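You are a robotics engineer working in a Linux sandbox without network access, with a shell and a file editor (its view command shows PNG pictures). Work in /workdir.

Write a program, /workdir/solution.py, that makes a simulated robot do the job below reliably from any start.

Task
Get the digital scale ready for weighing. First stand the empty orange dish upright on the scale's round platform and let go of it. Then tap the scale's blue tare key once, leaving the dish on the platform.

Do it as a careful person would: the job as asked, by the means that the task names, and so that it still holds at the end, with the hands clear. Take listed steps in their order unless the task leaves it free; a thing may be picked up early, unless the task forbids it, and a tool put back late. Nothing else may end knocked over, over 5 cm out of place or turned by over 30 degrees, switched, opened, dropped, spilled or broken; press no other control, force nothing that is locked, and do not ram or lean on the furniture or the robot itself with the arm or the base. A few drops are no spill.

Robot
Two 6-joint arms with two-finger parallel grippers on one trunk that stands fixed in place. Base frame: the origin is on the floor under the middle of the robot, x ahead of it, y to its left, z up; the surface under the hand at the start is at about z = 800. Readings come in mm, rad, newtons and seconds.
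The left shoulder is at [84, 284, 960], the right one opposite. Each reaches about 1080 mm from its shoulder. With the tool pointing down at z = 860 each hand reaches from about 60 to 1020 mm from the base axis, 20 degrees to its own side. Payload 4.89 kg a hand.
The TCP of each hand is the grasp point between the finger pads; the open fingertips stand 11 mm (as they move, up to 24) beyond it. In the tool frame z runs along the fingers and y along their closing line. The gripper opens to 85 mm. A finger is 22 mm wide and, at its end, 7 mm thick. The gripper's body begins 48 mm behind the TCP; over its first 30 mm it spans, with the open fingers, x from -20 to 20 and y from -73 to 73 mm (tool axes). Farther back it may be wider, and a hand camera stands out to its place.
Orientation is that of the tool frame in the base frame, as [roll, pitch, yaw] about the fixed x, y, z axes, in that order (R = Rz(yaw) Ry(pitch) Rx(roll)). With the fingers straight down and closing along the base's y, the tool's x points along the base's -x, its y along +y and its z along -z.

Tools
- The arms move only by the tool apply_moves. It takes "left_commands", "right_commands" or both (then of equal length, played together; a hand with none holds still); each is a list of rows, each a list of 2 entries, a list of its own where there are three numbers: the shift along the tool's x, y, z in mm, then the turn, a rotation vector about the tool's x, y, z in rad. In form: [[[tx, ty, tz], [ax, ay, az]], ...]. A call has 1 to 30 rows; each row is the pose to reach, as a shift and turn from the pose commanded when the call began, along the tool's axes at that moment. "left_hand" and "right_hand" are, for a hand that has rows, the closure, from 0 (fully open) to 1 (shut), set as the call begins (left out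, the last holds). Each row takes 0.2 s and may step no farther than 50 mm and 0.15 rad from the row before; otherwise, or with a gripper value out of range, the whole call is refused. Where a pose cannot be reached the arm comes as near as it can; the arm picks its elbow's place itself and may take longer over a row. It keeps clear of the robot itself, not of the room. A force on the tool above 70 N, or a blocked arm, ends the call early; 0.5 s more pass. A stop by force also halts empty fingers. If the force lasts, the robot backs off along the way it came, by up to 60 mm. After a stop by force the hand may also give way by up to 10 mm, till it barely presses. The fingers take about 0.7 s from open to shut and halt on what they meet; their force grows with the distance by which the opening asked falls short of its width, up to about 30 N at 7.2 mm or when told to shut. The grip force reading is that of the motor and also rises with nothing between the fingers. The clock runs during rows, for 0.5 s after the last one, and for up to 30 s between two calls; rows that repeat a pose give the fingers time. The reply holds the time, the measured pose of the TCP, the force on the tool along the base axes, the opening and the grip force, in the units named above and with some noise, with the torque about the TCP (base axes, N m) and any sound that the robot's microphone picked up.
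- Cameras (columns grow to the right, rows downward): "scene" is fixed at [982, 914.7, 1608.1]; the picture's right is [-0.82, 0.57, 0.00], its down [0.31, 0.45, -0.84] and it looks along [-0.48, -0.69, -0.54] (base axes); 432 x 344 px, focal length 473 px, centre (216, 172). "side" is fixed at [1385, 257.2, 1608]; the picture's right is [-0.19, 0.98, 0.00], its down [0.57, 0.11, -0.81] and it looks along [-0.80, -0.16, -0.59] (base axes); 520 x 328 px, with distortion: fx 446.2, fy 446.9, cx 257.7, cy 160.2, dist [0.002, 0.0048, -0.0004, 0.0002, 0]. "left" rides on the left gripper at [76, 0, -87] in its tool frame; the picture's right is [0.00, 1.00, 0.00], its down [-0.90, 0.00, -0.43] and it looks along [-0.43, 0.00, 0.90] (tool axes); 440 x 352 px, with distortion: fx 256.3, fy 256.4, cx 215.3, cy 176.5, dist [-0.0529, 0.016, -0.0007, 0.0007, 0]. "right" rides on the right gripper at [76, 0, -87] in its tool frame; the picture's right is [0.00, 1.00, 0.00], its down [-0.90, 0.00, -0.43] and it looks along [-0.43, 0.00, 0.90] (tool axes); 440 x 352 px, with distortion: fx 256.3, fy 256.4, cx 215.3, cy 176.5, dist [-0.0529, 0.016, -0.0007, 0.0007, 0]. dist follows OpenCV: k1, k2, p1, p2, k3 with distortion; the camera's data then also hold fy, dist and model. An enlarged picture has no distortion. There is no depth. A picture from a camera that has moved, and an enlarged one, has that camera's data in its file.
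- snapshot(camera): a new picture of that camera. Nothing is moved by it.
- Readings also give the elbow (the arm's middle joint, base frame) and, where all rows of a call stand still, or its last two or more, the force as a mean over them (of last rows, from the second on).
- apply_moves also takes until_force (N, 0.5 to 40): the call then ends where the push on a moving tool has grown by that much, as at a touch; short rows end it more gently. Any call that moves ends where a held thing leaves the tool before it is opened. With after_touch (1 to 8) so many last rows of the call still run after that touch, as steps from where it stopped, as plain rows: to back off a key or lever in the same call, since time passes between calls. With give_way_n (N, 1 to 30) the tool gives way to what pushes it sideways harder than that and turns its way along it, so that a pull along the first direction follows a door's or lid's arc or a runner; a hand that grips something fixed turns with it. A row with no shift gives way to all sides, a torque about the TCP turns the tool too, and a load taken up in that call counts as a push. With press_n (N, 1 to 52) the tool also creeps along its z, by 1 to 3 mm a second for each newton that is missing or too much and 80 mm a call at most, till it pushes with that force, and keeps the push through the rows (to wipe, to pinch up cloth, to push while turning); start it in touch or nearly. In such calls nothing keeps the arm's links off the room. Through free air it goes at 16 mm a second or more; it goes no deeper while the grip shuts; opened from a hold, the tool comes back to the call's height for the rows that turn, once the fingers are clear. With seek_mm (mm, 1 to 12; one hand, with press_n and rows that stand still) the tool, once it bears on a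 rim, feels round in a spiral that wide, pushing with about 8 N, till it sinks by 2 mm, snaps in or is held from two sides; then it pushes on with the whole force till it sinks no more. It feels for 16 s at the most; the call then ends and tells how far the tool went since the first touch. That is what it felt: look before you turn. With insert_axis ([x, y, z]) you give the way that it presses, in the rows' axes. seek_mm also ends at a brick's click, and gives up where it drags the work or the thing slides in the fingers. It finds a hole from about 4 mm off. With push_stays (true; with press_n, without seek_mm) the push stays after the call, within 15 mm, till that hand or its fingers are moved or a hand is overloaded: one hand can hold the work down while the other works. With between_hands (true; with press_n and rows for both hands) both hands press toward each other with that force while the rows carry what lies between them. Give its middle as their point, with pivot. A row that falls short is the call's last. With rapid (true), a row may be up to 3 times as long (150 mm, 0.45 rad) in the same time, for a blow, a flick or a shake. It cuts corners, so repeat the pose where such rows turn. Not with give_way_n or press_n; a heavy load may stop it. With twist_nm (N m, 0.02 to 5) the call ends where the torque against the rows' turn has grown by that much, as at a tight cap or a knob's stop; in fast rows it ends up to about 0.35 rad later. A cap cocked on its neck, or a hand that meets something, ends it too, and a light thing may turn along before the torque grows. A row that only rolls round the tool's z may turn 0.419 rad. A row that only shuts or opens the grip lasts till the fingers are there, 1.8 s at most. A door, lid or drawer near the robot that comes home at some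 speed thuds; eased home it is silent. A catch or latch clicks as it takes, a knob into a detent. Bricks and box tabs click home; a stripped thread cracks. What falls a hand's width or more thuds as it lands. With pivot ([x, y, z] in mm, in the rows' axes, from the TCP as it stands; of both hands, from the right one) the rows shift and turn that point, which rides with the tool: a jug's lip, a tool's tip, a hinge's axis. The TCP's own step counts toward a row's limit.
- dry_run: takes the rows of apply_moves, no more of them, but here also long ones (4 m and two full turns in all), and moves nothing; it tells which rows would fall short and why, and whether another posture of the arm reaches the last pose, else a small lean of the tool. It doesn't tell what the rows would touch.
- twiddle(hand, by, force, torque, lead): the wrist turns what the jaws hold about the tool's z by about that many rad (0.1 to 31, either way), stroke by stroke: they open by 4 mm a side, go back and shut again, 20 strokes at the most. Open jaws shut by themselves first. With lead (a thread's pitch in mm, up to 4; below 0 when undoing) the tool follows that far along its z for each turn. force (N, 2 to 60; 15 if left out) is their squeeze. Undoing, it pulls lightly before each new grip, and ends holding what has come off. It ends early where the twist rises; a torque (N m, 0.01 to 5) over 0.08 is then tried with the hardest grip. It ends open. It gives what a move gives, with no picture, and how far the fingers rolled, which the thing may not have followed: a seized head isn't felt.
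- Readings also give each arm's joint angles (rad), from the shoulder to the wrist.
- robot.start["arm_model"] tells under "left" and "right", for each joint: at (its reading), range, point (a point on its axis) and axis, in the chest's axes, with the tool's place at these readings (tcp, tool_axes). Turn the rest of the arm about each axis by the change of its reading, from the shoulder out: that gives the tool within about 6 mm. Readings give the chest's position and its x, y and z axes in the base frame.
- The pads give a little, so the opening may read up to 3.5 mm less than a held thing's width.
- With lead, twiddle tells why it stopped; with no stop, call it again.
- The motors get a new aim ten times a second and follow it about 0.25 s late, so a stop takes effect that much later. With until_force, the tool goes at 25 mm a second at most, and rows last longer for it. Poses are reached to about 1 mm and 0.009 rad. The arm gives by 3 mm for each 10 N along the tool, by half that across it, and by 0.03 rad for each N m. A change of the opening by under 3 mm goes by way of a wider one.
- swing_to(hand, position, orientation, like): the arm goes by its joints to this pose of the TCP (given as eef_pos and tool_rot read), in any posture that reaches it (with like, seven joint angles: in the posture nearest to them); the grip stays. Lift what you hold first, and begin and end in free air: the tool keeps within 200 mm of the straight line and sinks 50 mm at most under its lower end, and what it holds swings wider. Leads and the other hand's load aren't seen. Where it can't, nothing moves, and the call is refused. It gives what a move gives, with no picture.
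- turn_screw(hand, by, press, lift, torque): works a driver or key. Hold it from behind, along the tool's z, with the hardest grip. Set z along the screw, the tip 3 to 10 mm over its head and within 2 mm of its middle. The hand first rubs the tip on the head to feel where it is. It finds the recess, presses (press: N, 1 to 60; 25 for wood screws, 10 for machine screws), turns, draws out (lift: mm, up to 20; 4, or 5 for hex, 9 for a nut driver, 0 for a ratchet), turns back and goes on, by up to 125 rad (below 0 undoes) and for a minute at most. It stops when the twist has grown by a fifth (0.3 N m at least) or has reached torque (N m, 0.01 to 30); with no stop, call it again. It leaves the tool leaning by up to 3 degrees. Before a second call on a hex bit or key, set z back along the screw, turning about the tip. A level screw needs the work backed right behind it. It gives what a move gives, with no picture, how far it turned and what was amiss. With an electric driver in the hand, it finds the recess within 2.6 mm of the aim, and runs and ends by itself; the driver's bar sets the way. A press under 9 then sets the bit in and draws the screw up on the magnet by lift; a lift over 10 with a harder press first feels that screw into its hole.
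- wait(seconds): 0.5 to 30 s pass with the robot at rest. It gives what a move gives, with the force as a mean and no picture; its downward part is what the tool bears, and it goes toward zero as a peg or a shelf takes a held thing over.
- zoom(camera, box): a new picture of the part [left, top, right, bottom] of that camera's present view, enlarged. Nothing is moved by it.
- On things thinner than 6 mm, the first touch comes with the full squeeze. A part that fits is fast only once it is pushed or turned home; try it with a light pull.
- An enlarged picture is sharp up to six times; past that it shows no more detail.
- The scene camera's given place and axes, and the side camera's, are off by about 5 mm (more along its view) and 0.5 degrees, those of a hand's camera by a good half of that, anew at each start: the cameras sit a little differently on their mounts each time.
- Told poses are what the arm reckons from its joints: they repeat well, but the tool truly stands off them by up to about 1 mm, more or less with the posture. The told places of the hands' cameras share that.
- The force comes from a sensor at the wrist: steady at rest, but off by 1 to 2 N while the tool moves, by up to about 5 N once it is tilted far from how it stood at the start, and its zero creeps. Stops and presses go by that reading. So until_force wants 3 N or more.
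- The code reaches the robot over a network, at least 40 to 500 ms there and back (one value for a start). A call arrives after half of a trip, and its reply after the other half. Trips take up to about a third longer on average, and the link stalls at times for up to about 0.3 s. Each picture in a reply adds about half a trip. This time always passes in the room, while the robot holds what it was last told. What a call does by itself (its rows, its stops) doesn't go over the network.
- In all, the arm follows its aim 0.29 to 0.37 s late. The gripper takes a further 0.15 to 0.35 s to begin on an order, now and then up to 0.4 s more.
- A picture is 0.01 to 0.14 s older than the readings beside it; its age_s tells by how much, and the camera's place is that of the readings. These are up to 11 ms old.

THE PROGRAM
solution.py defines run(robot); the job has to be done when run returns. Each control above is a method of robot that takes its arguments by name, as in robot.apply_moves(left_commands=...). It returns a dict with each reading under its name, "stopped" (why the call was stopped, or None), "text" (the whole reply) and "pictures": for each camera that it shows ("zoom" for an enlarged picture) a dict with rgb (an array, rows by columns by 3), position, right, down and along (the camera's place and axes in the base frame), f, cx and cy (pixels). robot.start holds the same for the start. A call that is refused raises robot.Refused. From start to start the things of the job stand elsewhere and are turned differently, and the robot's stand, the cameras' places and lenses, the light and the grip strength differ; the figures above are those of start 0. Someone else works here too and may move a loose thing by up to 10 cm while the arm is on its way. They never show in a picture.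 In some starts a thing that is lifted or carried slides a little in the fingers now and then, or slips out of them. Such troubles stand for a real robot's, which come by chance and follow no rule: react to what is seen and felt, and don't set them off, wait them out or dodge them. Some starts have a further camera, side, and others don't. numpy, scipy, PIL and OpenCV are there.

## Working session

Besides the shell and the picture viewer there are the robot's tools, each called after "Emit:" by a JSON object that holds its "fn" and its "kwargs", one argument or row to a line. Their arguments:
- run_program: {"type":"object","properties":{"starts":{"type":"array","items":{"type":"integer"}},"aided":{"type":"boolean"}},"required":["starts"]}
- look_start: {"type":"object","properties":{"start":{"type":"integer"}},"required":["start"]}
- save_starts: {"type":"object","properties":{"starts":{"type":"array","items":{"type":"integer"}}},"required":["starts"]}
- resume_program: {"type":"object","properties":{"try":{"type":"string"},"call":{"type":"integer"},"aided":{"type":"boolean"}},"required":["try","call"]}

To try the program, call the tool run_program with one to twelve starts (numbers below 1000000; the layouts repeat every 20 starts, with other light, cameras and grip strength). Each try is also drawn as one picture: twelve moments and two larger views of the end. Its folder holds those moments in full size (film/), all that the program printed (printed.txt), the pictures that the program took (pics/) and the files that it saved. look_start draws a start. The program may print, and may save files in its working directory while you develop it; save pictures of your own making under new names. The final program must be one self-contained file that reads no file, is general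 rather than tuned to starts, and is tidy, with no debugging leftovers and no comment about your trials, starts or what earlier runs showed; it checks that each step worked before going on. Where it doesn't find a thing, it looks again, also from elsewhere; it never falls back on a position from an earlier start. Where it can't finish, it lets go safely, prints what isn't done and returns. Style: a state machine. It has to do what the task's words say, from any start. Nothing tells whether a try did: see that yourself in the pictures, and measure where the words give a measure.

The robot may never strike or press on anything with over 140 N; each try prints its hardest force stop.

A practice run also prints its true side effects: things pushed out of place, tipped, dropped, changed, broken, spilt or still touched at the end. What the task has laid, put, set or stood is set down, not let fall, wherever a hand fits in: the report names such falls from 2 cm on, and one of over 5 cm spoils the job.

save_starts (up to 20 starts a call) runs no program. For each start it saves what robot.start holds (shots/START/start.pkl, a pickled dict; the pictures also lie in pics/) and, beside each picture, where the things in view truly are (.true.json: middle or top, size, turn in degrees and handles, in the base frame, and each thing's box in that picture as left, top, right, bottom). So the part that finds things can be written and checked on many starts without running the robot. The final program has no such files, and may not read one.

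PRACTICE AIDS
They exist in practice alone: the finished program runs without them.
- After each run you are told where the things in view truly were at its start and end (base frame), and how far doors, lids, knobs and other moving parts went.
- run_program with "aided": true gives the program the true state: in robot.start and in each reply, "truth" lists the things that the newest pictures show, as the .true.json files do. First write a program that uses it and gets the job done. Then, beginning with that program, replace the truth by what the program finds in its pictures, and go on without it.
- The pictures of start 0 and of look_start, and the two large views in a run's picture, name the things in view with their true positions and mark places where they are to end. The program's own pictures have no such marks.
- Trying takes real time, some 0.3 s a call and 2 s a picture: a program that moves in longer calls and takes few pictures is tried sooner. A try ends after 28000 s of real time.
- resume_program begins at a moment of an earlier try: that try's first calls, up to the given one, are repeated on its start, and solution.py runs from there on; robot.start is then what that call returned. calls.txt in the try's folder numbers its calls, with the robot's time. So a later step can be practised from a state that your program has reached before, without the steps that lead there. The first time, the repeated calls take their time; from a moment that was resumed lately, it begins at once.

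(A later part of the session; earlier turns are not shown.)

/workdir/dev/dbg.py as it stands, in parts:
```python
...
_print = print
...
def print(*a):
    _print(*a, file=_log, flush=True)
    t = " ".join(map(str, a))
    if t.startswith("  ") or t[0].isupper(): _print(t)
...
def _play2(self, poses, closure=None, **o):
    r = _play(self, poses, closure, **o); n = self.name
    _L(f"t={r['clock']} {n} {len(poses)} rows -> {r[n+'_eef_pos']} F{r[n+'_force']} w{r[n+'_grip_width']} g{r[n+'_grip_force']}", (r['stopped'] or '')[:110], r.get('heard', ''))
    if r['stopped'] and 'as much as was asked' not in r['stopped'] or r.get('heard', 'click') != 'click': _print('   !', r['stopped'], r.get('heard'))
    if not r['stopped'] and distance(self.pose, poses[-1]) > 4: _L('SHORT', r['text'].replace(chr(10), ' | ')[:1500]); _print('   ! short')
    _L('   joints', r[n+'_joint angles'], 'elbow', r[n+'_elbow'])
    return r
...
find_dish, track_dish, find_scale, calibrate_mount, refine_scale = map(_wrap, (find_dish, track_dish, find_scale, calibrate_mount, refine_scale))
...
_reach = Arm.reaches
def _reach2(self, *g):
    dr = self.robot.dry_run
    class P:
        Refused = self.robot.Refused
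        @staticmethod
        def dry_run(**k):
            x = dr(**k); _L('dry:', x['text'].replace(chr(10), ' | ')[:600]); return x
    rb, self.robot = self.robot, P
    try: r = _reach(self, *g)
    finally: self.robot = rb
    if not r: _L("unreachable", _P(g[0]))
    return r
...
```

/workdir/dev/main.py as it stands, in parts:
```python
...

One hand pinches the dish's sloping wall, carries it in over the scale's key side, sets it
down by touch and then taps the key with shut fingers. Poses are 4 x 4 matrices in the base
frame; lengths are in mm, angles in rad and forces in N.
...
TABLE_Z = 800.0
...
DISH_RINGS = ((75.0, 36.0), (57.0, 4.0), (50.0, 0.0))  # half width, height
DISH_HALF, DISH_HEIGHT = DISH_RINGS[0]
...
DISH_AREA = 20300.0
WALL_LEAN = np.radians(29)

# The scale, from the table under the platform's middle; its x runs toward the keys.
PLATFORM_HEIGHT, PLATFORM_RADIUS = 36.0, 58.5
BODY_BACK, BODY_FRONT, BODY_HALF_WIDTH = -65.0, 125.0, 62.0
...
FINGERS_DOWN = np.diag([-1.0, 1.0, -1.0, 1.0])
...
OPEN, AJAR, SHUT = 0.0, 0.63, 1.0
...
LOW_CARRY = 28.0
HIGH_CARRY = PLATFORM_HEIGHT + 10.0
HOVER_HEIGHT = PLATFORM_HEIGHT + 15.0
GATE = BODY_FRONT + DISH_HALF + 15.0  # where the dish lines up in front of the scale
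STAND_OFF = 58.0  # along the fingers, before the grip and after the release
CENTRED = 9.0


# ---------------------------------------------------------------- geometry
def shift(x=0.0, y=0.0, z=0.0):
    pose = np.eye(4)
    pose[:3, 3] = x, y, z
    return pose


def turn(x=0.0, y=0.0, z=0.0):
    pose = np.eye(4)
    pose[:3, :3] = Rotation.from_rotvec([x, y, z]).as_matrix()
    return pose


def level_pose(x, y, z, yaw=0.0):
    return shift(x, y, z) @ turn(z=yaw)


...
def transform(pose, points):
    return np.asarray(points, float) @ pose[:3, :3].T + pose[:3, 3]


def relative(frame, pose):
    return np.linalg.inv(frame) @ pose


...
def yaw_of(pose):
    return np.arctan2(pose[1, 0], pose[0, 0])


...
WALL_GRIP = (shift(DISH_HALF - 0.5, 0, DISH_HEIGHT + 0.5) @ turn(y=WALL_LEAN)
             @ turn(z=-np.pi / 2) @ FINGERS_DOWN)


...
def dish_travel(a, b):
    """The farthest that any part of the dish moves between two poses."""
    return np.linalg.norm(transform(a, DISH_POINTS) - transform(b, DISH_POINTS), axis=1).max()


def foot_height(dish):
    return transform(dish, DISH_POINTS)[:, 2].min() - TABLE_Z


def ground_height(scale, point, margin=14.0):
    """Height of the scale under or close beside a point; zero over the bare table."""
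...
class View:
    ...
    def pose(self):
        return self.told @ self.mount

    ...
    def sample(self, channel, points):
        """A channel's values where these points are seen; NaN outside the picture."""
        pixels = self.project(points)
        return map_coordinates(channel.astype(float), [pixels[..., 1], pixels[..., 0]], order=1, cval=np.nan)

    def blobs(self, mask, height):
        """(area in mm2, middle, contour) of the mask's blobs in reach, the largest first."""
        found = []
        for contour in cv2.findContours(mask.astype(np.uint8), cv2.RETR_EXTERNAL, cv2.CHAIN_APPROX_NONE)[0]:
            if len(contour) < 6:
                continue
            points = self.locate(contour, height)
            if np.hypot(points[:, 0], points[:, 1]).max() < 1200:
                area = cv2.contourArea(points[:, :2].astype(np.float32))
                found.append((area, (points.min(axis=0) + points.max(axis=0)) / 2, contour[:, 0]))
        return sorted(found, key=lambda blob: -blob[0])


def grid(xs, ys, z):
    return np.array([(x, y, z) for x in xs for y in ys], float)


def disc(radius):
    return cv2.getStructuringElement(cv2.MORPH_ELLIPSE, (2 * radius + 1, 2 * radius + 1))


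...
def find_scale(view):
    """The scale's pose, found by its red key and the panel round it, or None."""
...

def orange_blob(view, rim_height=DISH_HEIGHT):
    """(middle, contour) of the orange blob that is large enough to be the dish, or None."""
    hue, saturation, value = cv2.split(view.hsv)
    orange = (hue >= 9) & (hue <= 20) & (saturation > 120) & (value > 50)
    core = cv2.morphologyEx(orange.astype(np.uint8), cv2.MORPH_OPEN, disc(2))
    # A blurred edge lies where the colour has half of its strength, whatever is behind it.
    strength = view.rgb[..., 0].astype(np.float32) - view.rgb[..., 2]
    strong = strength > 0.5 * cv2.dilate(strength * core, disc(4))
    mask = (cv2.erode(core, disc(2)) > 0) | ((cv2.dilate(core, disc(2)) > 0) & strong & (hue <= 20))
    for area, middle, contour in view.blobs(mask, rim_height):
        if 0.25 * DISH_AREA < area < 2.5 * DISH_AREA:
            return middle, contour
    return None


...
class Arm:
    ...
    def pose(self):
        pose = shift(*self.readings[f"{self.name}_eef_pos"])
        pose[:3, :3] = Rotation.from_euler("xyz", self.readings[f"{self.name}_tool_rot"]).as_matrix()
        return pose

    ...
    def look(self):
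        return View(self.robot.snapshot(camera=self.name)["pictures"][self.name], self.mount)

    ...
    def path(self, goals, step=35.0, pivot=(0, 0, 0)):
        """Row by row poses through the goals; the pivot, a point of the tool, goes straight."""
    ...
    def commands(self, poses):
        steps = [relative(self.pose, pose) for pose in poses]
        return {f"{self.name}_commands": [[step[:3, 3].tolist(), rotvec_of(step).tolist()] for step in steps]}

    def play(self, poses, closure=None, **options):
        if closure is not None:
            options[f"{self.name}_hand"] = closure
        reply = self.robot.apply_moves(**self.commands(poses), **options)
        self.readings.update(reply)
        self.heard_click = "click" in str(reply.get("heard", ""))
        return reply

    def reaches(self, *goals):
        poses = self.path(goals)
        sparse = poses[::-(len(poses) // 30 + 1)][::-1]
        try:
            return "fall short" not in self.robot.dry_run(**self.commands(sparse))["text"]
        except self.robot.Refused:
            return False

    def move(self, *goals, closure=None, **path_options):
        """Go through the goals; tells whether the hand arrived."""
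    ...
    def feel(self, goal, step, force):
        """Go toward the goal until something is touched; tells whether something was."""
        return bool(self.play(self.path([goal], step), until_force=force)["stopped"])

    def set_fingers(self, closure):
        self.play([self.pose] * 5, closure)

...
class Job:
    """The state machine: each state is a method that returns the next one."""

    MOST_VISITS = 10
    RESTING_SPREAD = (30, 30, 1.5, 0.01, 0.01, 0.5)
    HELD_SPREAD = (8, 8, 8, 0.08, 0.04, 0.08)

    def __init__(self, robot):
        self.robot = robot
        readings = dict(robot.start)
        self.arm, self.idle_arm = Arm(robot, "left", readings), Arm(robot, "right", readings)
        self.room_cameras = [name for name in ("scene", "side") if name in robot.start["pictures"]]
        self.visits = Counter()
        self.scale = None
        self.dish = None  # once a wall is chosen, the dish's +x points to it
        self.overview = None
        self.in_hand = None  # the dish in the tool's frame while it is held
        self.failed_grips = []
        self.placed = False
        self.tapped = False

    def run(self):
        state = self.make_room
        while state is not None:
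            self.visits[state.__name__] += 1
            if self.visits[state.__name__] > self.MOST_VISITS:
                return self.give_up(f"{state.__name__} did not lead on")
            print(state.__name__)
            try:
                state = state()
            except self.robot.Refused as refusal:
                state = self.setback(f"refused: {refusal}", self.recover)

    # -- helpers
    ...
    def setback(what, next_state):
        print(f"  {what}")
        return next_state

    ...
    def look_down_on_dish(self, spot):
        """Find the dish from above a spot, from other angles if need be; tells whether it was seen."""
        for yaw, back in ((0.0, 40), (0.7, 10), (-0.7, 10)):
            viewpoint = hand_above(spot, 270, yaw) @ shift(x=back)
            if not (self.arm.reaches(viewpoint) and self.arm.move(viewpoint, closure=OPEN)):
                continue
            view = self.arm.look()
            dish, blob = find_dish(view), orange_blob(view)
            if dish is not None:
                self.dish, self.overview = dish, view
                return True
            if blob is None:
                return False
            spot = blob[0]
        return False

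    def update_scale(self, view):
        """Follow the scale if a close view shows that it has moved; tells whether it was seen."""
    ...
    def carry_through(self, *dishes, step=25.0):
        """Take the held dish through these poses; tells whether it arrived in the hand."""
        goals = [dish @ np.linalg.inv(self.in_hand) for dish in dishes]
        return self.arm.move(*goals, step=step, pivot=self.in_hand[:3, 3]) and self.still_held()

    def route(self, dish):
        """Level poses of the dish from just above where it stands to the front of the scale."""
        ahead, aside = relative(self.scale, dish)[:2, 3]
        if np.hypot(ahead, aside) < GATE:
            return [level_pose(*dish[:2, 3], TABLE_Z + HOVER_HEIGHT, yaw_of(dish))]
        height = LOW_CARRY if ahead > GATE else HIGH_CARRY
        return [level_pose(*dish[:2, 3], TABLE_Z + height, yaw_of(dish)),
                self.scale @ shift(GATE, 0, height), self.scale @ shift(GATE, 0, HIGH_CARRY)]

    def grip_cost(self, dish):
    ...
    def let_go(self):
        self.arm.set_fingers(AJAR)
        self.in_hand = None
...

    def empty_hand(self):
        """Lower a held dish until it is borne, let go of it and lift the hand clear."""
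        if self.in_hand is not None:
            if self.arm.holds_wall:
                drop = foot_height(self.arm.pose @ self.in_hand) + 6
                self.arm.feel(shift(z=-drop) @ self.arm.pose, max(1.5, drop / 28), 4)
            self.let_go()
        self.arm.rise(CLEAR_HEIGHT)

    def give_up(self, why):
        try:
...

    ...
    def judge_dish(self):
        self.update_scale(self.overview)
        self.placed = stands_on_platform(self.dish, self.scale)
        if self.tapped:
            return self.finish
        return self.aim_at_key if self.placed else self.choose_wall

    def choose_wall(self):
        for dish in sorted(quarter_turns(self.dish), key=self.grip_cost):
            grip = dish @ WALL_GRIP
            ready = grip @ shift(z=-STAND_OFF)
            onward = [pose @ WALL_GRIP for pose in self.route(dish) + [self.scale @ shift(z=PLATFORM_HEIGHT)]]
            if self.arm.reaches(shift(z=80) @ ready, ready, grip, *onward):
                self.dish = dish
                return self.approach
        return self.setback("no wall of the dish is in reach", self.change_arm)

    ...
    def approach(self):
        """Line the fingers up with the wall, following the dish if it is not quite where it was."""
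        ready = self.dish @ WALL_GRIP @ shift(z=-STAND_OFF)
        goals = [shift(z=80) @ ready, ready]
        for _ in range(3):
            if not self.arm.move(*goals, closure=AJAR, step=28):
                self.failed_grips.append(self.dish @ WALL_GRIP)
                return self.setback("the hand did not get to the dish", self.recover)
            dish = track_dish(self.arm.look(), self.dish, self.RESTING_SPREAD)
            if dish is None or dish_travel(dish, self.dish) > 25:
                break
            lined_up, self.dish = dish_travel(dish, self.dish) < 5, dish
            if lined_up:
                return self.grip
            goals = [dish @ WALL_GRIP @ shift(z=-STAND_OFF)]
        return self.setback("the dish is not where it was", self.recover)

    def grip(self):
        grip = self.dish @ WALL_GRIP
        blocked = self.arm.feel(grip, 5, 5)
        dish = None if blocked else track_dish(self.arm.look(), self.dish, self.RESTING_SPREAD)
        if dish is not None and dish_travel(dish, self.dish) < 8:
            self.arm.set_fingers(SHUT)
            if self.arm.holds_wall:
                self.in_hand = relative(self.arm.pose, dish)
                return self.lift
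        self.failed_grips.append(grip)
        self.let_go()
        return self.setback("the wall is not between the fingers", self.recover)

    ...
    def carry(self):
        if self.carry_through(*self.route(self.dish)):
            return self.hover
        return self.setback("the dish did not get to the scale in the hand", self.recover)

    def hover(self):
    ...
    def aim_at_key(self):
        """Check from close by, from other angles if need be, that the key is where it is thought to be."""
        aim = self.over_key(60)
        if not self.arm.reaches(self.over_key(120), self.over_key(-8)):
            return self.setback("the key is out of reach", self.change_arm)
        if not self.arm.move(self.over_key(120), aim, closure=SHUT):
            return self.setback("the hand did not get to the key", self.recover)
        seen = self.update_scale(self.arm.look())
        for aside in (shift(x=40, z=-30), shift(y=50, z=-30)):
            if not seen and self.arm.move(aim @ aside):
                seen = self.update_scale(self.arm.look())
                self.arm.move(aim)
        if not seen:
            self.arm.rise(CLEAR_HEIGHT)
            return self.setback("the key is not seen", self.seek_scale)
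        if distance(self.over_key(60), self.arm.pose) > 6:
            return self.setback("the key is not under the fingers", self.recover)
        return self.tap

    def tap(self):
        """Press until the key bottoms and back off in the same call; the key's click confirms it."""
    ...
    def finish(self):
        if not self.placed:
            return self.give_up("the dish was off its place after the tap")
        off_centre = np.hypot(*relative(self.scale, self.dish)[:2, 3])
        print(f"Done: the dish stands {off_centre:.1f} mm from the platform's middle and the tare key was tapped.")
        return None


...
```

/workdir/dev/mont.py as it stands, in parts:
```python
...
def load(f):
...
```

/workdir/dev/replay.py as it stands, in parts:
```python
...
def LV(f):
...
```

```bash
cd /workdir && grep -v "refine_scale\|find_scale None\|joints\| wall " runs/010_start12/log.txt | sed 's/^       //' | cut -c1-420 | sed -n '26,175p'
```

```text
dry: left hand would fall short: row 8, 9, 10, 11, 12, 13, 14, 15, 16, 17, 18, 19, 20 (row 8: the arm would meet the robot's body; short by 9.0 mm and 0.017 rad; another posture of the arm reaches the last pose)
unreachable [-571.6  721.5 1070. ] yaw 139.9 tilt 0.0
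t=18.9 left 6 rows -> [565.3, -53.5, 1139.9] F[-0.4, 0.2, -0.6] w85.1 g0.1  
dry: every row is in reach
t=22.0 left 11 rows -> [550.0, 0.1, 1140.2] F[0.4, -0.6, 0.0] w85.1 g0.1  
TRUE dish [344.0, 185.0, 818.0] -107.0 0 [800.0, 836.0]
dry: every row is in reach
t=24.8 left 9 rows -> [300.0, -0.8, 1139.8] F[0.1, 0.0, -0.1] w85.1 g0.0  
TRUE dish [344.0, 185.0, 818.0] -107.0 0 [800.0, 836.0]
dry: every row is in reach
t=27.3 left 7 rows -> [302.3, 185.7, 1070.6] F[0.1, -0.3, -0.3] w85.1 g0.0  
TRUE dish [344.0, 185.0, 818.0] -107.0 0 [800.0, 836.0]
find_dish [343. 186. 800.] yaw 73.5 tilt 0.0
judge_dish
choose_wall
dry: left hand would fall short: row 8, 9, 10, 11, 12 (row 8: the arm would meet the robot's body; short by 33.0 mm and 0.0 rad; another posture of the arm reaches the last pose)
unreachable [244.6 215.1 967.2] yaw -106.5 tilt 29.0
dry: every row is in reach
approach
t=30.8 left 11 rows -> [371.2, 284.8, 886.9] F[1.6, 0.6, 1.1] w31.5 g0.0  
TRUE dish [344.0, 185.0, 818.0] -107.0 0 [800.0, 836.0]
track_dish [344.5 187.1 799.6] yaw 73.2 tilt 0.1
grip
t=34.2 left 12 rows -> [366.3, 258.7, 836.3] F[1.5, 0.7, 0.9] w31.5 g0.1  
TRUE dish [344.0, 185.0, 818.0] -107.0 0 [800.0, 836.0]
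track_dish [344.4 186.3 799. ] yaw 74.2 tilt 0.1
t=36.7 left 5 rows -> [366.3, 258.8, 836.2] F[2.0, 0.7, 0.8] w4.2 g24.1  
lift
t=38.3 left 4 rows -> [366.2, 258.4, 865.1] F[2.0, 0.8, 0.3] w4.2 g24.1  
TRUE dish [345.0, 188.0, 847.0] -107.0 0 [829.0, 866.0]
track_dish [345.2 189.5 828.1] yaw 73.3 tilt 0.6
carry
t=40.8 left 18 rows -> [357.6, 165.0, 865.9] F[1.3, -0.6, -0.3] w0.0 g22.8 stopped in row 9 (left hand): the held thing left the tool; the commanded pose is now the measured one 
  the dish did not get to the scale in the hand
recover
t=42.9 left 5 rows -> [358.2, 166.2, 865.8] F[0.7, -0.7, 0.4] w31.9 g0.0  
t=44.7 left 5 rows -> [347.1, 191.2, 917.2] F[0.6, -1.1, -0.5] w31.9 g0.1  
t=46.2 left 4 rows -> [347.2, 191.3, 1000.4] F[0.5, -0.5, -0.3] w31.9 g0.2  
seek_dish
dry: every row is in reach
t=48.7 left 8 rows -> [305.1, 189.7, 1069.6] F[-0.1, -0.4, 0.2] w85.1 g0.0  
TRUE dish [348.0, 148.0, 818.0] -100.0 0 [800.0, 836.0]
find_dish [347.2 149.5 800. ] yaw -10.0 tilt 0.0
judge_dish
choose_wall
dry: left hand would fall short: row 9, 10 (row 9: the arm would meet the robot's body; short by 6.0 mm and 0.0 rad; another posture of the arm reaches the last pose)
unreachable [246.1 167.2 967.2] yaw -100.0 tilt 29.0
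dry: every row is in reach
approach
t=52.0 left 10 rows -> [364.7, 249.9, 887.0] F[2.0, 0.4, 0.8] w31.2 g0.1  
TRUE dish [348.0, 148.0, 818.0] -100.0 0 [800.0, 836.0]
track_dish [348.2 150.2 799.3] yaw 80.1 tilt 0.1
grip
t=55.3 left 12 rows -> [360.8, 223.7, 836.1] F[2.0, 0.6, 1.1] w31.2 g0.0  
TRUE dish [348.0, 148.0, 818.0] -100.0 0 [800.0, 836.0]
track_dish [348.3 149.3 799.3] yaw 81.2 tilt 0.1
t=57.9 left 5 rows -> [360.8, 223.6, 836.0] F[1.7, 0.3, 1.5] w4.2 g24.1  
lift
t=59.4 left 4 rows -> [360.6, 223.7, 865.0] F[1.3, 0.9, -0.1] w4.2 g24.2  
TRUE dish [347.0, 149.0, 844.0] -101.0 1 [825.0, 863.0]
track_dish [347.8 150.8 825.1] yaw 79.6 tilt 0.8
carry
t=62.1 left 17 rows -> [353.6, 114.7, 869.1] F[0.3, 0.8, -0.9] w0.0 g21.3 stopped in row 10 (left hand): the held thing left the tool; the commanded pose is now the measured one 
  the dish did not get to the scale in the hand
recover
t=64.2 left 5 rows -> [354.5, 115.3, 869.6] F[0.9, -0.8, -0.3] w31.9 g0.1  
t=66.0 left 5 rows -> [337.5, 137.5, 920.1] F[0.2, -1.1, 0.2] w31.9 g0.0  
t=67.6 left 4 rows -> [337.4, 137.3, 1000.4] F[0.4, -1.2, -0.3] w31.9 g0.1  
seek_dish
dry: every row is in reach
t=70.4 left 10 rows -> [308.3, 150.8, 1069.8] F[-0.1, -0.2, -0.2] w85.1 g0.1  
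TRUE dish [365.0, 103.0, 818.0] -90.0 0 [800.0, 836.0]
find_dish [364.5 104.  800. ] yaw 0.8 tilt 0.0
judge_dish
choose_wall
dry: every row is in reach
approach
t=75.8 left 21 rows -> [260.5, 102.6, 887.4] F[-1.6, -1.4, -1.0] w31.5 g0.1  
TRUE dish [365.0, 103.0, 818.0] -90.0 0 [800.0, 836.0]
track_dish [364.7 103.6 799.1] yaw -179.5 tilt 0.2
grip
t=79.2 left 12 rows -> [290.8, 102.8, 835.1] F[-1.8, -2.2, -1.0] w31.5 g0.0  
TRUE dish [365.0, 103.0, 818.0] -90.0 0 [800.0, 836.0]
track_dish [364.8 103.7 799.5] yaw -179.2 tilt 0.3
t=81.8 left 5 rows -> [290.7, 102.6, 835.3] F[-1.3, -2.2, 0.6] w2.7 g22.8  
lift
t=83.3 left 4 rows -> [290.6, 102.8, 864.4] F[-1.1, -1.8, -1.7] w0.0 g22.1  
  the dish did not come up in the hand
recover
t=85.7 left 5 rows -> [290.6, 102.8, 864.4] F[-1.5, -1.9, -1.7] w31.9 g0.1  
t=87.4 left 5 rows -> [262.5, 102.7, 915.4] F[-1.1, -2.0, -1.4] w31.9 g0.1  
t=89.0 left 4 rows -> [262.6, 102.8, 1000.1] F[-1.5, -1.8, -1.9] w31.9 g0.1  
seek_dish
dry: every row is in reach
t=93.4 left 18 rows -> [324.3, 103.3, 1069.6] F[0.1, 0.2, -0.3] w84.7 g0.1  
TRUE dish [378.0, 103.0, 818.0] -89.0 0 [800.0, 836.0]
find_dish [377.  104.7 800. ] yaw 1.0 tilt 0.0
judge_dish
choose_wall
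dry: every row is in reach
approach
t=98.8 left 21 rows -> [275.4, 102.4, 887.1] F[-1.2, -2.2, -1.0] w31.5 g0.1  
TRUE dish [378.0, 103.0, 818.0] -89.0 0 [800.0, 836.0]
track_dish [377.3 104.3 799.4] yaw -178.9 tilt 0.1
grip
t=102.2 left 12 rows -> [302.4, 103.1, 836.0] F[-2.1, -1.7, -1.2] w31.5 g0.2  
TRUE dish [378.0, 103.0, 818.0] -89.0 0 [800.0, 836.0]
track_dish [377.9 104.3 799.4] yaw -178.2 tilt 0.2
t=104.7 left 5 rows -> [302.4, 103.1, 836.4] F[-0.9, -2.0, 0.1] w2.7 g23.0  
lift
t=106.3 left 4 rows -> [302.4, 103.4, 864.2] F[-1.6, -2.4, -2.1] w2.7 g22.8  
TRUE dish [376.0, 104.0, 846.0] -89.0 0 [828.0, 865.0]
track_dish [376.5 104.7 827.1] yaw -179.0 tilt 1.1
carry
t=109.3 left 10 rows -> [377.2, -46.6, 884.7] F[-2.0, -2.0, -2.0] w2.7 g22.9  
TRUE dish [450.0, -50.0, 866.0] -92.0 1 [847.0, 885.0]
track_dish [450.4 -48.6 846.6] yaw 178.4 tilt 0.0
hover
t=112.5 left 11 rows -> [591.9, -53.2, 888.0] F[-1.1, -2.0, -1.6] w2.7 g22.8  
TRUE dish [665.0, -57.0, 869.0] -92.0 1 [849.0, 888.0]
track_dish [664.5 -56.3 850. ] yaw 177.6 tilt 0.4
set_down
t=116.1 left 15 rows -> [592.1, -54.0, 872.5] F[-1.3, -2.0, 0.1] w2.7 g22.2 stopped in row 14 (left hand): the force on the tool changed by as much as was asked; the commanded pose now l 
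TRUE dish [666.0, -57.0, 854.0] -92.0 0 [836.0, 873.0]
track_dish [665.6 -56.3 835.6] yaw 178.3 tilt 0.6
release
t=118.5 left 5 rows -> [592.2, -53.9, 872.6] F[-1.0, -2.1, -0.7] w31.9 g0.0  
t=120.2 left 5 rows -> [564.8, -52.5, 923.2] F[-1.6, -1.5, -1.2] w31.9 g0.1  
t=121.8 left 4 rows -> [564.7, -52.2, 1000.3] F[-1.3, -1.7, -1.8] w31.9 g0.0  
seek_dish
dry: every row is in reach
t=126.0 left 17 rows -> [625.5, -56.6, 1069.5] F[0.3, 0.3, -0.1] w85.1 g0.1  
TRUE dish [666.0, -57.0, 854.0] -92.0 0 [836.0, 872.0]
find_dish [665.1 -56.2 836. ] yaw -1.9 tilt 0.0
judge_dish
aim_at_key
dry: every row is in reach
t=128.6 left 7 rows -> [563.2, -94.8, 912.0] F[-0.1, 0.6, 0.4] w0.0 g20.3  
TRUE dish [666.0, -57.0, 854.0] -92.0 0 [836.0, 872.0]
tap
t=131.7 left 11 rows -> [563.0, -94.9, 860.4] F[0.0, -0.2, 0.2] w0.0 g20.4  
t=135.5 left 14 rows -> [562.2, -95.6, 874.6] F[0.1, -0.5, -0.6] w0.0 g20.2  click
t=137.2 left 5 rows -> [563.0, -95.8, 1000.2] F[0.1, -0.2, -0.2] w0.0 g19.9  
seek_dish
dry: every row is in reach
t=138.9 left 4 rows -> [624.9, -56.0, 1070.0] F[-0.2, 0.2, -0.4] w85.1 g0.0  
TRUE dish [666.0, -57.0, 854.0] -92.0 0 [836.0, 872.0]
find_dish [665.3 -56.3 836. ] yaw -1.7 tilt 0.0
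judge_dish
finish
```

```bash
cd /workdir && grep SHORT runs/010_start12/log.txt | cut -c1-900; cat > dev/res1.py <<'E'

def run(robot):
    j = Job(robot)
    j.scale = level_pose(665.2, -55.3, 800, np.radians(178.3))
    j.dish = level_pose(293.8, 240.5, 827.5, np.radians(75.1))
    j.in_hand = relative(j.arm.pose, j.dish)
    goals = [d @ np.linalg.inv(j.in_hand) for d in j.route(j.dish)]
    poses = j.arm.path(goals, step=25.0, pivot=j.in_hand[:3, 3])
    _print(robot.dry_run(**j.arm.commands(poses))["text"])
    r = j.arm.play(poses + poses[-1:]); _print(r["text"][:700]); _print({k: v for k, v in r.items() if k not in ("text", "truth", "pictures") and not k.startswith(("right", "chest"))})
    r = j.arm.play(j.arm.path([shift(z=-34) @ j.arm.pose], 1.5), until_force=4); _print(r["text"][:400])
E
cat dev/main.py dev/dbg.py dev/res1.py > solution.py
```

```text
       SHORT clock: 135.5 | left_eef_pos: [562.2, -95.6, 874.6] | left_tool_rot: [-3.14, 0.002, 3.108] | left_force: [0.1, -0.5, -0.6] | left_moment: [0.07, 0.01, -0.03] | left_grip_width: 0.0 | left_grip_force: 20.2 | left_joint angles: [0.611, 0.654, 0.0, 1.395, 2.051, 1.571, 0.578] | left_elbow: [267.9, 266.1, 1297.1] | right_eef_pos: [450.3, -519.6, 1199.5] | right_tool_rot: [-3.141, 0.0, 3.142] | right_force: [0.8, 0.2, -0.3] | right_moment: [-0.03, 0.13, 0.0] | right_grip_width: 85.1 | right_grip_force: 0.1 | right_joint angles: [-0.59, -0.251, 0.0, 1.644, 1.391, 1.571, -0.588] | right_elbow: [-23.8, -354.9, 1371.9] | left joints allow a turn about the tool's z of: [3.491, -2.443] | a touch in row 10; it went on from row 12 | chest position: [0.0, 0.0, 959.9] | chest axes: [[1.0, 0.0, 0.0], [0.0, 1.0, 0.0], [0.0, 0.0, 1.0]] | heard: click
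```

Emit:
{"fn": "resume_program", "kwargs": {
  "try": "009_start12",
  "call": 45,
  "aided": true
}}

```text
start 12: the program ran to its end; ended at 50 s after 3 calls; force stops 0; side effects: orange dish is still touched; picture: runs/011_start12/film.png
truly, at the start (base frame, mm): plastic dish middle [344.0, 185.0, 818.0], turned -107.0 degrees; scale platform top [665.0, -57.0, 836.0], turned -90.0 degrees; tare key middle [564.0, -95.0, 826.0], slid to -0.0 (shut 0.0, open 2.0); spiral cracker middle [718.0, -327.0, 905.0], turned -84.0 degrees; spiral cracker middle [735.0, -314.0, 903.0], turned -120.0 degrees; spiral cracker middle [668.0, -316.0, 891.0], turned -31.0 degrees; spiral cracker middle [653.0, -378.0, 906.0], turned -138.0 degrees; spiral cracker middle [692.0, -338.0, 891.0], turned 124.0 degrees; spiral cracker middle [690.0, -297.0, 888.0], turned 111.0 degrees; spiral cracker middle [651.0, -313.0, 890.0], turned 90.0 degrees; spiral cracker middle [740.0, -336.0, 900.0], turned 52.0 degrees; spiral cracker middle [692.0, -330.0, 885.0], turned -37.0 degrees; spiral cracker middle [667.0, -372.0, 896.0], turned 92.0 degrees; spiral cracker middle [634.0, -362.0, 900.0], turned -104.0 degrees; spiral cracker middle [652.0, -351.0, 886.0], turned -38.0 degrees; spiral cracker middle [648.0, -321.0, 884.0], turned -81.0 degrees
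truly, at the end (base frame, mm): plastic dish middle [347.0, 139.0, 828.0], turned -72.0 degrees; scale platform top [665.0, -57.0, 836.0], turned -90.0 degrees; tare key middle [564.0, -95.0, 826.0], slid to -0.0 (shut 0.0, open 2.0); bucket lid middle [422.0, -572.0, 981.0], turned -90.0 degrees; cheese stick bag middle [552.0, 334.0, 813.0], turned 132.0 degrees; snack label middle [616.0, 147.0, 809.0], turned -80.0 degrees; label bowl middle [623.0, 143.0, 822.0], turned -90.0 degrees; snack label middle [627.0, 141.0, 810.0], turned -112.0 degrees; label backing middle [627.0, 141.0, 810.0], turned -112.0 degrees; round flowered jar middle [419.0, -568.0, 886.0], turned 110.0 degrees; cracker bag middle [719.0, 251.0, 821.0], turned -96.0 degrees; power key middle [564.0, -73.0, 826.0], slid to -0.0 (shut 0.0, open 2.0); spiral cracker middle [639.0, -399.0, 893.0], turned 24.0 degrees; spiral cracker middle [653.0, -378.0, 906.0], turned -138.0 degrees; spiral cracker middle [634.0, -362.0, 900.0], turned -104.0 degrees; spiral cracker middle [672.0, -401.0, 903.0], turned -48.0 degrees
truly, parts that move: tare key slides from 0 (shut) to 2 (open) mm: -0 at the start, -0 to -0 on the way, -0 at the end; power key slides from 0 (shut) to 2 (open) mm: -0 at the start, -0 to -0 on the way, -0 at the end; tape roll turns from 0 (shut) to 360 (open) degrees: 0 at the start, 0 to 0 on the way, 0 at the end
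left hand would fall short: row 6, 7, 8, 9, 10, 11, 12, 13, 14, 15, 16 (row 6: the arm would meet the robot's body; short by 12.0 mm and 0.07 rad; another posture of the arm reaches the last pose)
   ! short
clock: 48.5
left_eef_pos: [322.3, 215.0, 866.0]
left_tool_rot: [-2.635, -0.007, -2.828]
left_force: [0.9, 0.1, 0.2]
left_moment: [0.09, 0.11, -0.04]
left_grip_width: 4.6
left_grip_force: 24.5
left_joint angles: [-0.188, -0.412, 0.0, 2.772, 2.423, 1.068, 0.143]
left_elbow: [-106.2, 380.9, 1349.1]
left hand out of reach, approached as far as the arm can: row 6 (row 6: the arm would meet the robot's body; short by 12.0 mm and 0.07 rad)
right_eef_pos: [450.0, -519.6, 1199.9]
right_tool_rot: [-3.141, 0.0, 3.142]
right_force: [0.5, 0.4, -0.5]
right_moment: [-0.06, 0.09, 0.0]
right_grip_width: 85.1
right_grip_force: 0.1
right_joint angles: [-0.59, -0.251, 0.0, 1.642, 1.391, 1.571, -0.59]
right_elbo
{'stopped': None, 'clock': 48.5, 'left_eef_pos': [322.3, 215.0, 866.0], 'left_tool_rot': [-2.635, -0.007, -2.828], 'left_force': [0.9, 0.1, 0.2], 'left_moment': [0.09, 0.11, -0.04], 'left_grip_width': 4.6, 'left_grip_force': 24.5, 'left_joint angles': [-0.188, -0.412, 0.0, 2.772, 2.423, 1.068, 0.143], 'left_elbow': [-106.2, 380.9, 1349.1], 'left hand out of reach, approached as far as the arm can': "row 6 (row 6: the arm would meet the robot's body; short by 12.0 mm and 0.07 rad)", "left joints allow a turn about the tool's z of": [3.142, -2.793]}
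   ! short
clock: 49.8
left_eef_pos: [322.4, 215.0, 865.8]
left_tool_rot: [-2.634, -0.007, -2.825]
left_force: [0.8, -0.5, 0.0]
left_moment: [0.17, 0.1, -0.03]
left_grip_width: 4.6
left_grip_force: 24.7
left_joint angles: [-0.19, -0.412, 0.0, 2.773, 2.424, 1.066, 0.143]
left_elbow: [-106.1, 380.9, 1350.1]
left hand out of reach, approached as far as the arm can: row 3 (row 3: the arm would meet the robot's b
```

```bash
cd /workdir && python - <<'E'
import json,glob
seen={}
for f in glob.glob('shots/*/pics/*.true.json'):
    d=json.load(open(f)); d=d if isinstance(d,list) else d.get('things',d)
    if not f.startswith('shots/12/'): continue
    for t in d:
        if t['name'] in('tape dispenser','tape roll','label bowl','digital scale','cheese stick bag','plastic dish'): seen[t['name']]={k:v for k,v in t.items() if k not in('box','name')}
for k,v in seen.items(): print(k,v)
E
cat dev/replay.py; ls runs/009_start2/pics
```

```text
plastic dish {'centre': [344.0, 185.0, 818.0], 'size': [150.0, 149.0, 36.0], 'yaw': -107.0, 'tilt': 0, 'foot_top_z': [800.0, 836.0]}
import sys,json,glob; sys.path.insert(0,'dev')
from main import *
from PIL import Image
np.set_printoptions(precision=1,suppress=True)
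def LV(f):
    p=json.load(open(f[:-3]+'json')); p['rgb']=np.array(Image.open(f).convert('RGB')); return View(p)
if __name__=='__main__':
  for f in sys.argv[1:]:
    v=LV(f); sc=find_scale(v)
    print(f[-20:],v.pose[:3,3],None if sc is None else f'{sc[:2,3]} {np.degrees(yaw_of(sc))%360:.1f} {fascia_likeness(v,sc):.2f}')
000_left.json
000_left.png
000_right.json
000_right.png
000_scene.json
000_scene.png
000_side.json
000_side.png
005_scene.json
005_scene.png
008_left.json
008_left.png
012_left.json
012_left.png
015_left.json
015_left.png
016_scene.json
016_scene.png
019_left.json
019_left.png
023_left.json
023_left.png
025_left.json
025_left.png
029_left.json
029_left.png
031_left.json
031_left.png
034_left.json
034_left.png
036_left.json
036_left.png
044_left.json
044_left.png
047_left.json
047_left.png
055_left.json
055_left.png
```

```bash
cd /workdir && python - <<'E'
import json,glob
seen={}
for f in sorted(glob.glob('shots/*/pics/*.true.json')):
    d=json.load(open(f)); d=d if isinstance(d,list) else d.get('things',d)
    for t in d:
        if t['name'] in('tape dispenser','tape roll','label bowl','digital scale','cheese stick bag'): seen[t['name']]=(f.split('/')[1],{k:v for k,v in t.items() if k not in('box','name')})
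for k,v in seen.items(): print(k,v)
E
python - <<'E'
import sys; sys.path.insert(0,'dev')
from replay import *
for d in sorted(glob.glob('runs/00[89]_*')):
    fs=sorted(glob.glob(d+'/pics/*_left.png'))
    ov,aim=LV(fs[-3]),LV(fs[-2])
    a=find_dish(ov); b=track_dish(aim,a,Job.RESTING_SPREAD)
    print(d,a[:3,3],None if b is None else (b[:3,3],round(dish_travel(a,b),1)))
E
python dev/mont.py 3 440 runs/009_start2/pics/031_left.png runs/009_start2/pics/044_left.png runs/009_start2/pics/047_left.png
```

```text
label bowl ('8', {'centre': [623.0, 93.0, 822.0], 'size': [117.0, 117.0, 44.0], 'yaw': -90.0, 'tilt': 0, 'foot_top_z': [800.0, 844.0]})
cheese stick bag ('8', {'centre': [552.0, 284.0, 813.0], 'size': [126.0, 127.0, 26.0], 'yaw': 132.0, 'tilt': 0, 'foot_top_z': [800.0, 826.0]})
runs/008_start10 [ 660.2 -104.5  836. ] None
runs/008_start13 [708. -61. 836.] None
runs/008_start14 [660. -59. 836.] None
runs/008_start15 [ 659.8 -106.1  836. ] None
runs/008_start5 [713.9  -6.4 836. ] None
runs/008_start7 [ 661.3 -110.2  836. ] None
runs/009_start11 [664.2  -7.  836. ] None
runs/009_start12 [664.7 -58.1 836. ] None
runs/009_start16 [663.7  -5.6 836. ] None
runs/009_start17 [ 665.3 -108.8  836. ] None
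runs/009_start19 [ 669.4 -106.7  836. ] None
runs/009_start2 [659.2 -56.  836. ] None
runs/009_start3 [ 716.7 -109.3  836. ] None
runs/009_start8 [ 663.5 -110.3  836. ] None
runs/009_start9 [ 712.9 -109.4  836. ] None
```

View /workdir/dev/m.png

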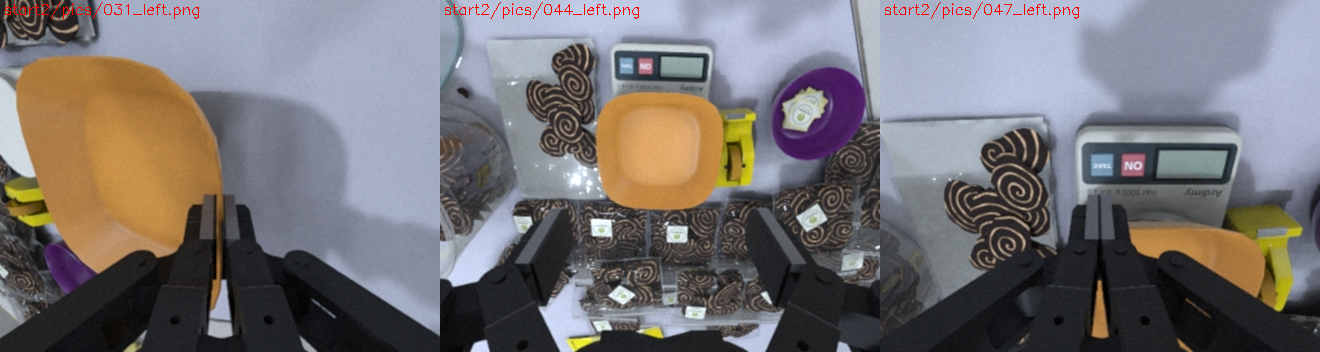

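```bash
cd /workdir && cp dev/main.py dev/main_v1.py && python - <<'E'
s=open('dev/main.py').read()
def rep(a,b):
    global s
    assert s.count(a)==1,(s.count(a),a)
    s=s.replace(a,b)
rep('''One hand pinches the dish's sloping wall, carries it in over the scale's key side, sets it
down by touch''','''One hand pinches the dish's sloping wall, carries it in over the scale's display, sets it
down by touch''')
rep('''HOVER_HEIGHT = PLATFORM_HEIGHT + 15.0
GATE = BODY_FRONT + DISH_HALF + 15.0  # where the dish lines up in front of the scale
''','''HOVER_HEIGHT = PLATFORM_HEIGHT + 18.0
GATE = (215.0, -92.0)  # in the scale's frame; the way from here to the platform is not over the keys
''')
rep('''CENTRED = 9.0
''','''CENTRED = 9.0
MOST_SLIDE = 10.0  # a dish that has slid farther out of the fingers is gripped anew
''')
rep('''             @ turn(z=-np.pi / 2) @ FINGERS_DOWN)
''','''             @ turn(z=-np.pi / 2) @ FINGERS_DOWN)
''')
rep('''            if np.hypot(points[:, 0], points[:, 1]).max() < 1200:''','''            if points[:, 0].min() > 0 and np.hypot(points[:, 0], points[:, 1]).max() < 1200:''')
rep('''of the mask's blobs in reach, the largest first."""''','''of the mask's blobs in front of the robot, the largest first."""''')
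rep('''def orange_blob(view, rim_height=DISH_HEIGHT):
    """(middle, contour) of the orange blob that is large enough to be the dish, or None."""
    hue, saturation, value = cv2.split(view.hsv)
    orange = (hue >= 9) & (hue <= 20) & (saturation > 120) & (value > 50)
    core = cv2.morphologyEx(orange.astype(np.uint8), cv2.MORPH_OPEN, disc(2))
''','''def orange_mask(view):
    hue, saturation, value = cv2.split(view.hsv)
    return (hue >= ORANGE_HUES[0]) & (hue <= ORANGE_HUES[1]) & (saturation > 120) & (value > 50)


def orange_over_platform(view, scale):
    """Whether orange shows where the near wall of a dish on the platform is, behind the display."""
    spots = transform(scale, grid(np.arange(45, 66, 5), np.arange(-45, -9, 5), PLATFORM_HEIGHT + DISH_HEIGHT))
    return np.mean(view.sample(orange_mask(view), spots) > 0.5) > 0.25


def orange_blob(view, rim_height=DISH_HEIGHT):
    """(middle, contour) of the orange blob that is large enough to be the dish, or None."""
    core = cv2.morphologyEx(orange_mask(view).astype(np.uint8), cv2.MORPH_OPEN, disc(2))
''')
rep('''    strong = strength > 0.5 * cv2.dilate(strength * core, disc(4))
    mask = (cv2.erode(core, disc(2)) > 0) | ((cv2.dilate(core, disc(2)) > 0) & strong & (hue <= 20))
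''','''    strong = (strength > 0.5 * cv2.dilate(strength * core, disc(4))) & (view.hsv[..., 0] <= ORANGE_HUES[1])
    mask = (cv2.erode(core, disc(2)) > 0) | ((cv2.dilate(core, disc(2)) > 0) & strong)
''')
rep('''WALL_LEAN = np.radians(29)
''','''WALL_LEAN = np.radians(29)
ORANGE_HUES = (9, 20)
''')
rep('''        """Level poses of the dish from just above where it stands to the front of the scale."""
        ahead, aside = relative(self.scale, dish)[:2, 3]
        if np.hypot(ahead, aside) < GATE:
            return [level_pose(*dish[:2, 3], TABLE_Z + HOVER_HEIGHT, yaw_of(dish))]
        height = LOW_CARRY if ahead > GATE else HIGH_CARRY
        return [level_pose(*dish[:2, 3], TABLE_Z + height, yaw_of(dish)),
                self.scale @ shift(GATE, 0, height), self.scale @ shift(GATE, 0, HIGH_CARRY)]
''','''        """Level poses of the dish from just above where it stands till it is square to the scale."""
        ahead, aside = relative(self.scale, dish)[:2, 3]
        if np.hypot(ahead, aside) < BODY_FRONT + DISH_RINGS[1][0]:
            end = self.scale @ shift(z=HOVER_HEIGHT)
        else:
            end = self.scale @ shift(*GATE, LOW_CARRY if ahead > BODY_FRONT + DISH_HALF else HIGH_CARRY)
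        return [level_pose(*place[:2, 3], end[2, 3], yaw_of(dish)) for place in (dish, end)] + [end]
''')
rep('''        self.in_hand = None  # the dish in the tool's frame while it is held
''','''        self.in_hand = None  # the dish in the tool's frame while it is held
        self.gripped_at = None
''')
rep('''    def empty_hand(self):
        """Lower a held dish until it is borne, let go of it and lift the hand clear."""
        if self.in_hand is not None:
            if self.arm.holds_wall:
                drop = foot_height(self.arm.pose @ self.in_hand) + 6
                self.arm.feel(shift(z=-drop) @ self.arm.pose, max(1.5, drop / 28), 4)
            self.let_go()
''','''    def lower(self):
        """Lower the held dish where it is; tells whether it came to rest on something."""
        drop = foot_height(self.arm.pose @ self.in_hand) + 8
        touched = self.arm.feel(shift(z=-drop) @ self.arm.pose, max(1.5, drop / 28), 4)
        return touched or foot_height(self.arm.pose @ self.in_hand) < 0

    def empty_hand(self):
        """Set a held dish down, here or else where it was taken, let go of it and lift the hand clear."""
        if self.in_hand is not None:
            height = self.arm.pose[2, 3]
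            if self.arm.holds_wall and not self.lower():
                self.arm.move(shift(z=height - self.gripped_at[2, 3]) @ self.gripped_at)
                self.lower()
            self.let_go()
''')
rep('''                self.in_hand = relative(self.arm.pose, dish)
                return self.lift''','''                self.in_hand, self.gripped_at = relative(self.arm.pose, dish), self.arm.pose
                return self.lift''')
rep('''        if self.tapped:
            return self.finish
        return self.aim_at_key if self.placed else self.choose_wall
''','''        if not self.placed:
            return self.choose_wall
        return self.finish if self.tapped else self.aim_at_key
''')
rep('''        if not self.placed:
            return self.give_up("the dish was off its place after the tap")
        off_centre''','''        off_centre''')
rep('''        if self.carry_through(*self.route(self.dish)):
            return self.hover
        return self.setback("the dish did not get to the scale in the hand", self.recover)
''','''        if not self.carry_through(*self.route(self.dish)):
            self.failed_grips.append(self.gripped_at)
            return self.setback("the dish did not get to the scale in the hand", self.recover)
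        slide = (self.in_hand @ WALL_GRIP)[2, 3]
        if slide > MOST_SLIDE and ground_height(self.scale, self.dish[:3, 3]) == 0:
            return self.setback(f"the dish has slid {slide:.0f} mm in the fingers", self.recover)
        return self.hover
''')
rep('''        seen = self.update_scale(self.arm.look())
        for aside''','''        view = self.arm.look()
        seen = self.update_scale(view)
        for aside''')
rep('''            return self.setback("the key is not under the fingers", self.recover)
''','''            return self.setback("the key is not under the fingers", self.recover)
        if not orange_over_platform(view, self.scale):
            return self.setback("the dish is not seen on the platform", self.recover)
''')
rep("MOST_VISITS = 10","MOST_VISITS = 15")
rep('''            except self.robot.Refused as refusal:
                state = self.setback(f"refused: {refusal}", self.recover)
''','''            except (self.robot.Refused, ValueError, cv2.error) as error:
                state = self.setback(f"broken off: {error}", self.recover)
''')
open('dev/main.py','w').write(s)
E
python - <<'E'
import sys; sys.path.insert(0,'/workdir/dev')
import os; os.chdir('/workdir')
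from replay import *
for d in sorted(glob.glob('runs/00[6-9]_*')):
    fs=sorted(glob.glob(d+'/pics/*_left.png'))
    aim=LV(fs[-2]); sc=find_scale(aim)
    if sc is None: print(d,None); continue
    spots = transform(sc, grid(np.arange(45, 66, 5), np.arange(-45, -9, 5), 72))
    print(d, round(np.mean(aim.sample(orange_mask(aim), spots) > 0.5),2), [np.nanmedian(aim.sample(aim.hsv[...,k],spots)).round() for k in range(3)], end=' | ')
    b=orange_blob(LV(sorted(glob.glob(d+'/pics/*_scene.png'))[-1])); print(None if b is None else b[0])
E
```

```text
runs/006_start1 0.78 [np.float64(16.0), np.float64(168.0), np.float64(156.0)] | [247.6  51.3 836. ]
runs/006_start5 0.92 [np.float64(16.0), np.float64(170.0), np.float64(197.0)] | [ 460.6 -114.   836. ]Traceback (most recent call last):
  File "<stdin>", line 6, in <module>
IndexError: list index out of range
```

```bash
cd /workdir && python - <<'E'
s=open('dev/main.py').read()
def rep(a,b):
    global s
    assert s.count(a)==1,(s.count(a),a)
    s=s.replace(a,b)
rep('''             @ turn(z=-np.pi / 2) @ FINGERS_DOWN)
''','''             @ turn(z=-np.pi / 2) @ FINGERS_DOWN)
FOOT_IN_GRIP = np.linalg.inv(WALL_GRIP)[:3, 3]
''')
rep('''    def reaches(self, *goals):
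        poses = self.path(goals)
''','''    def reaches(self, *goals, **path_options):
        poses = self.path(goals, **path_options)
''')
rep("ready, ready, grip, *onward):","ready, ready, grip, *onward, pivot=FOOT_IN_GRIP):")
rep("closure=AJAR, step=28):","closure=AJAR, step=28, pivot=FOOT_IN_GRIP):")
open('dev/main.py','w').write(s)
s=open('dev/dbg.py').read()
s=s.replace("def _reach2(self, *g):","def _reach2(self, *g, **o):").replace("_reach(self, *g)","_reach(self, *g, **o)")
s=s.replace("if not r['stopped'] and distance","if not r['stopped'] and 'after_touch' not in o and distance")
open('dev/dbg.py','w').write(s)
E
python - <<'E'
import sys; sys.path.insert(0,'/workdir/dev')
import os; os.chdir('/workdir')
from replay import *
for d in sorted(glob.glob('runs/00[89]_*')):
    fs=sorted(glob.glob(d+'/pics/*_left.png'))
    aim=LV(fs[-2]); sc=find_scale(aim)
    if sc is None: print(d,None); continue
    spots = transform(sc, grid(np.arange(45, 66, 5), np.arange(-45, -9, 5), 72))
    print(d, round(np.mean(aim.sample(orange_mask(aim), spots) > 0.5),2), [int(np.nanmedian(aim.sample(aim.hsv[...,k],spots))) for k in range(3)], end=' | ')
    b=orange_blob(LV(sorted(glob.glob(d+'/pics/*_scene.png'))[-1])); print(None if b is None else b[0])
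E
cat > dev/drop.py <<'E'

# dev only: let the dish fall at a chosen point on the way in, to practise the recovery
_hover = Job.hover
def hover(self):
    if self.visits["hover"] == 1:
        k = int(abs(self.robot.start["left_eef_pos"][0]) * 10) % 6
        x = [165, 140, 115, 90, 60, 30][k]
        sag = max(0.0, HIGH_CARRY - foot_height(self.dish))
        self.carry_through(shift(z=sag) @ self.dish, self.scale @ shift(x, x * GATE[1] / GATE[0], 50))
        _print("DROP at", x)
        self.arm.set_fingers(0.85)
        self.arm.set_fingers(SHUT)
        return self.recover
    return _hover(self)
Job.hover = hover
E
cat dev/main.py dev/dbg.py dev/drop.py > solution.py
python - <<'E'
import pickle
for s in range(20):
    d=pickle.load(open(f'/workdir/shots/{s}/start.pkl','rb')); print(s,[165,140,115,90,60,30][int(abs(d['left_eef_pos'][0])*10)%6],end='; ')
E
```

```text
runs/008_start10 0.75 [15, 179, 206] | [399.6  88.9 836. ]
runs/008_start13 0.95 [15, 180, 200] | [ 333.6 -134.3  836. ]
runs/008_start14 0.9 [17, 165, 215] | [262.7 230.4 836. ]
runs/008_start15 0.85 [16, 165, 214] | [449.7  80.3 836. ]
runs/008_start5 0.98 [16, 170, 183] | [ 460.6 -114.   836. ]
runs/008_start7 0.92 [15, 177, 184] | [335.1 -78.6 836. ]
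runs/009_start11 0.9 [15, 184, 166] | [396.6  49.9 836. ]
runs/009_start12 0.95 [15, 176, 191] | [356.7 176.1 836. ]
runs/009_start16 0.88 [15, 166, 218] | [428.8 133.4 836. ]
runs/009_start17 0.88 [14, 178, 216] | None
runs/009_start19 0.95 [15, 176, 212] | None
runs/009_start2 0.78 [16, 156, 169] | [374.5  12.3 836. ]
runs/009_start3 0.98 [16, 169, 209] | [333.4  22.6 836. ]
runs/009_start8 0.98 [16, 173, 206] | [303.9 -15.6 836. ]
runs/009_start9 0.92 [15, 171, 184] | None
0 60; 1 165; 2 60; 3 60; 4 140; 5 60; 6 140; 7 60; 8 115; 9 115; 10 140; 11 90; 12 30; 13 90; 14 115; 15 140; 16 165; 17 30; 18 115; 19 115; 
```

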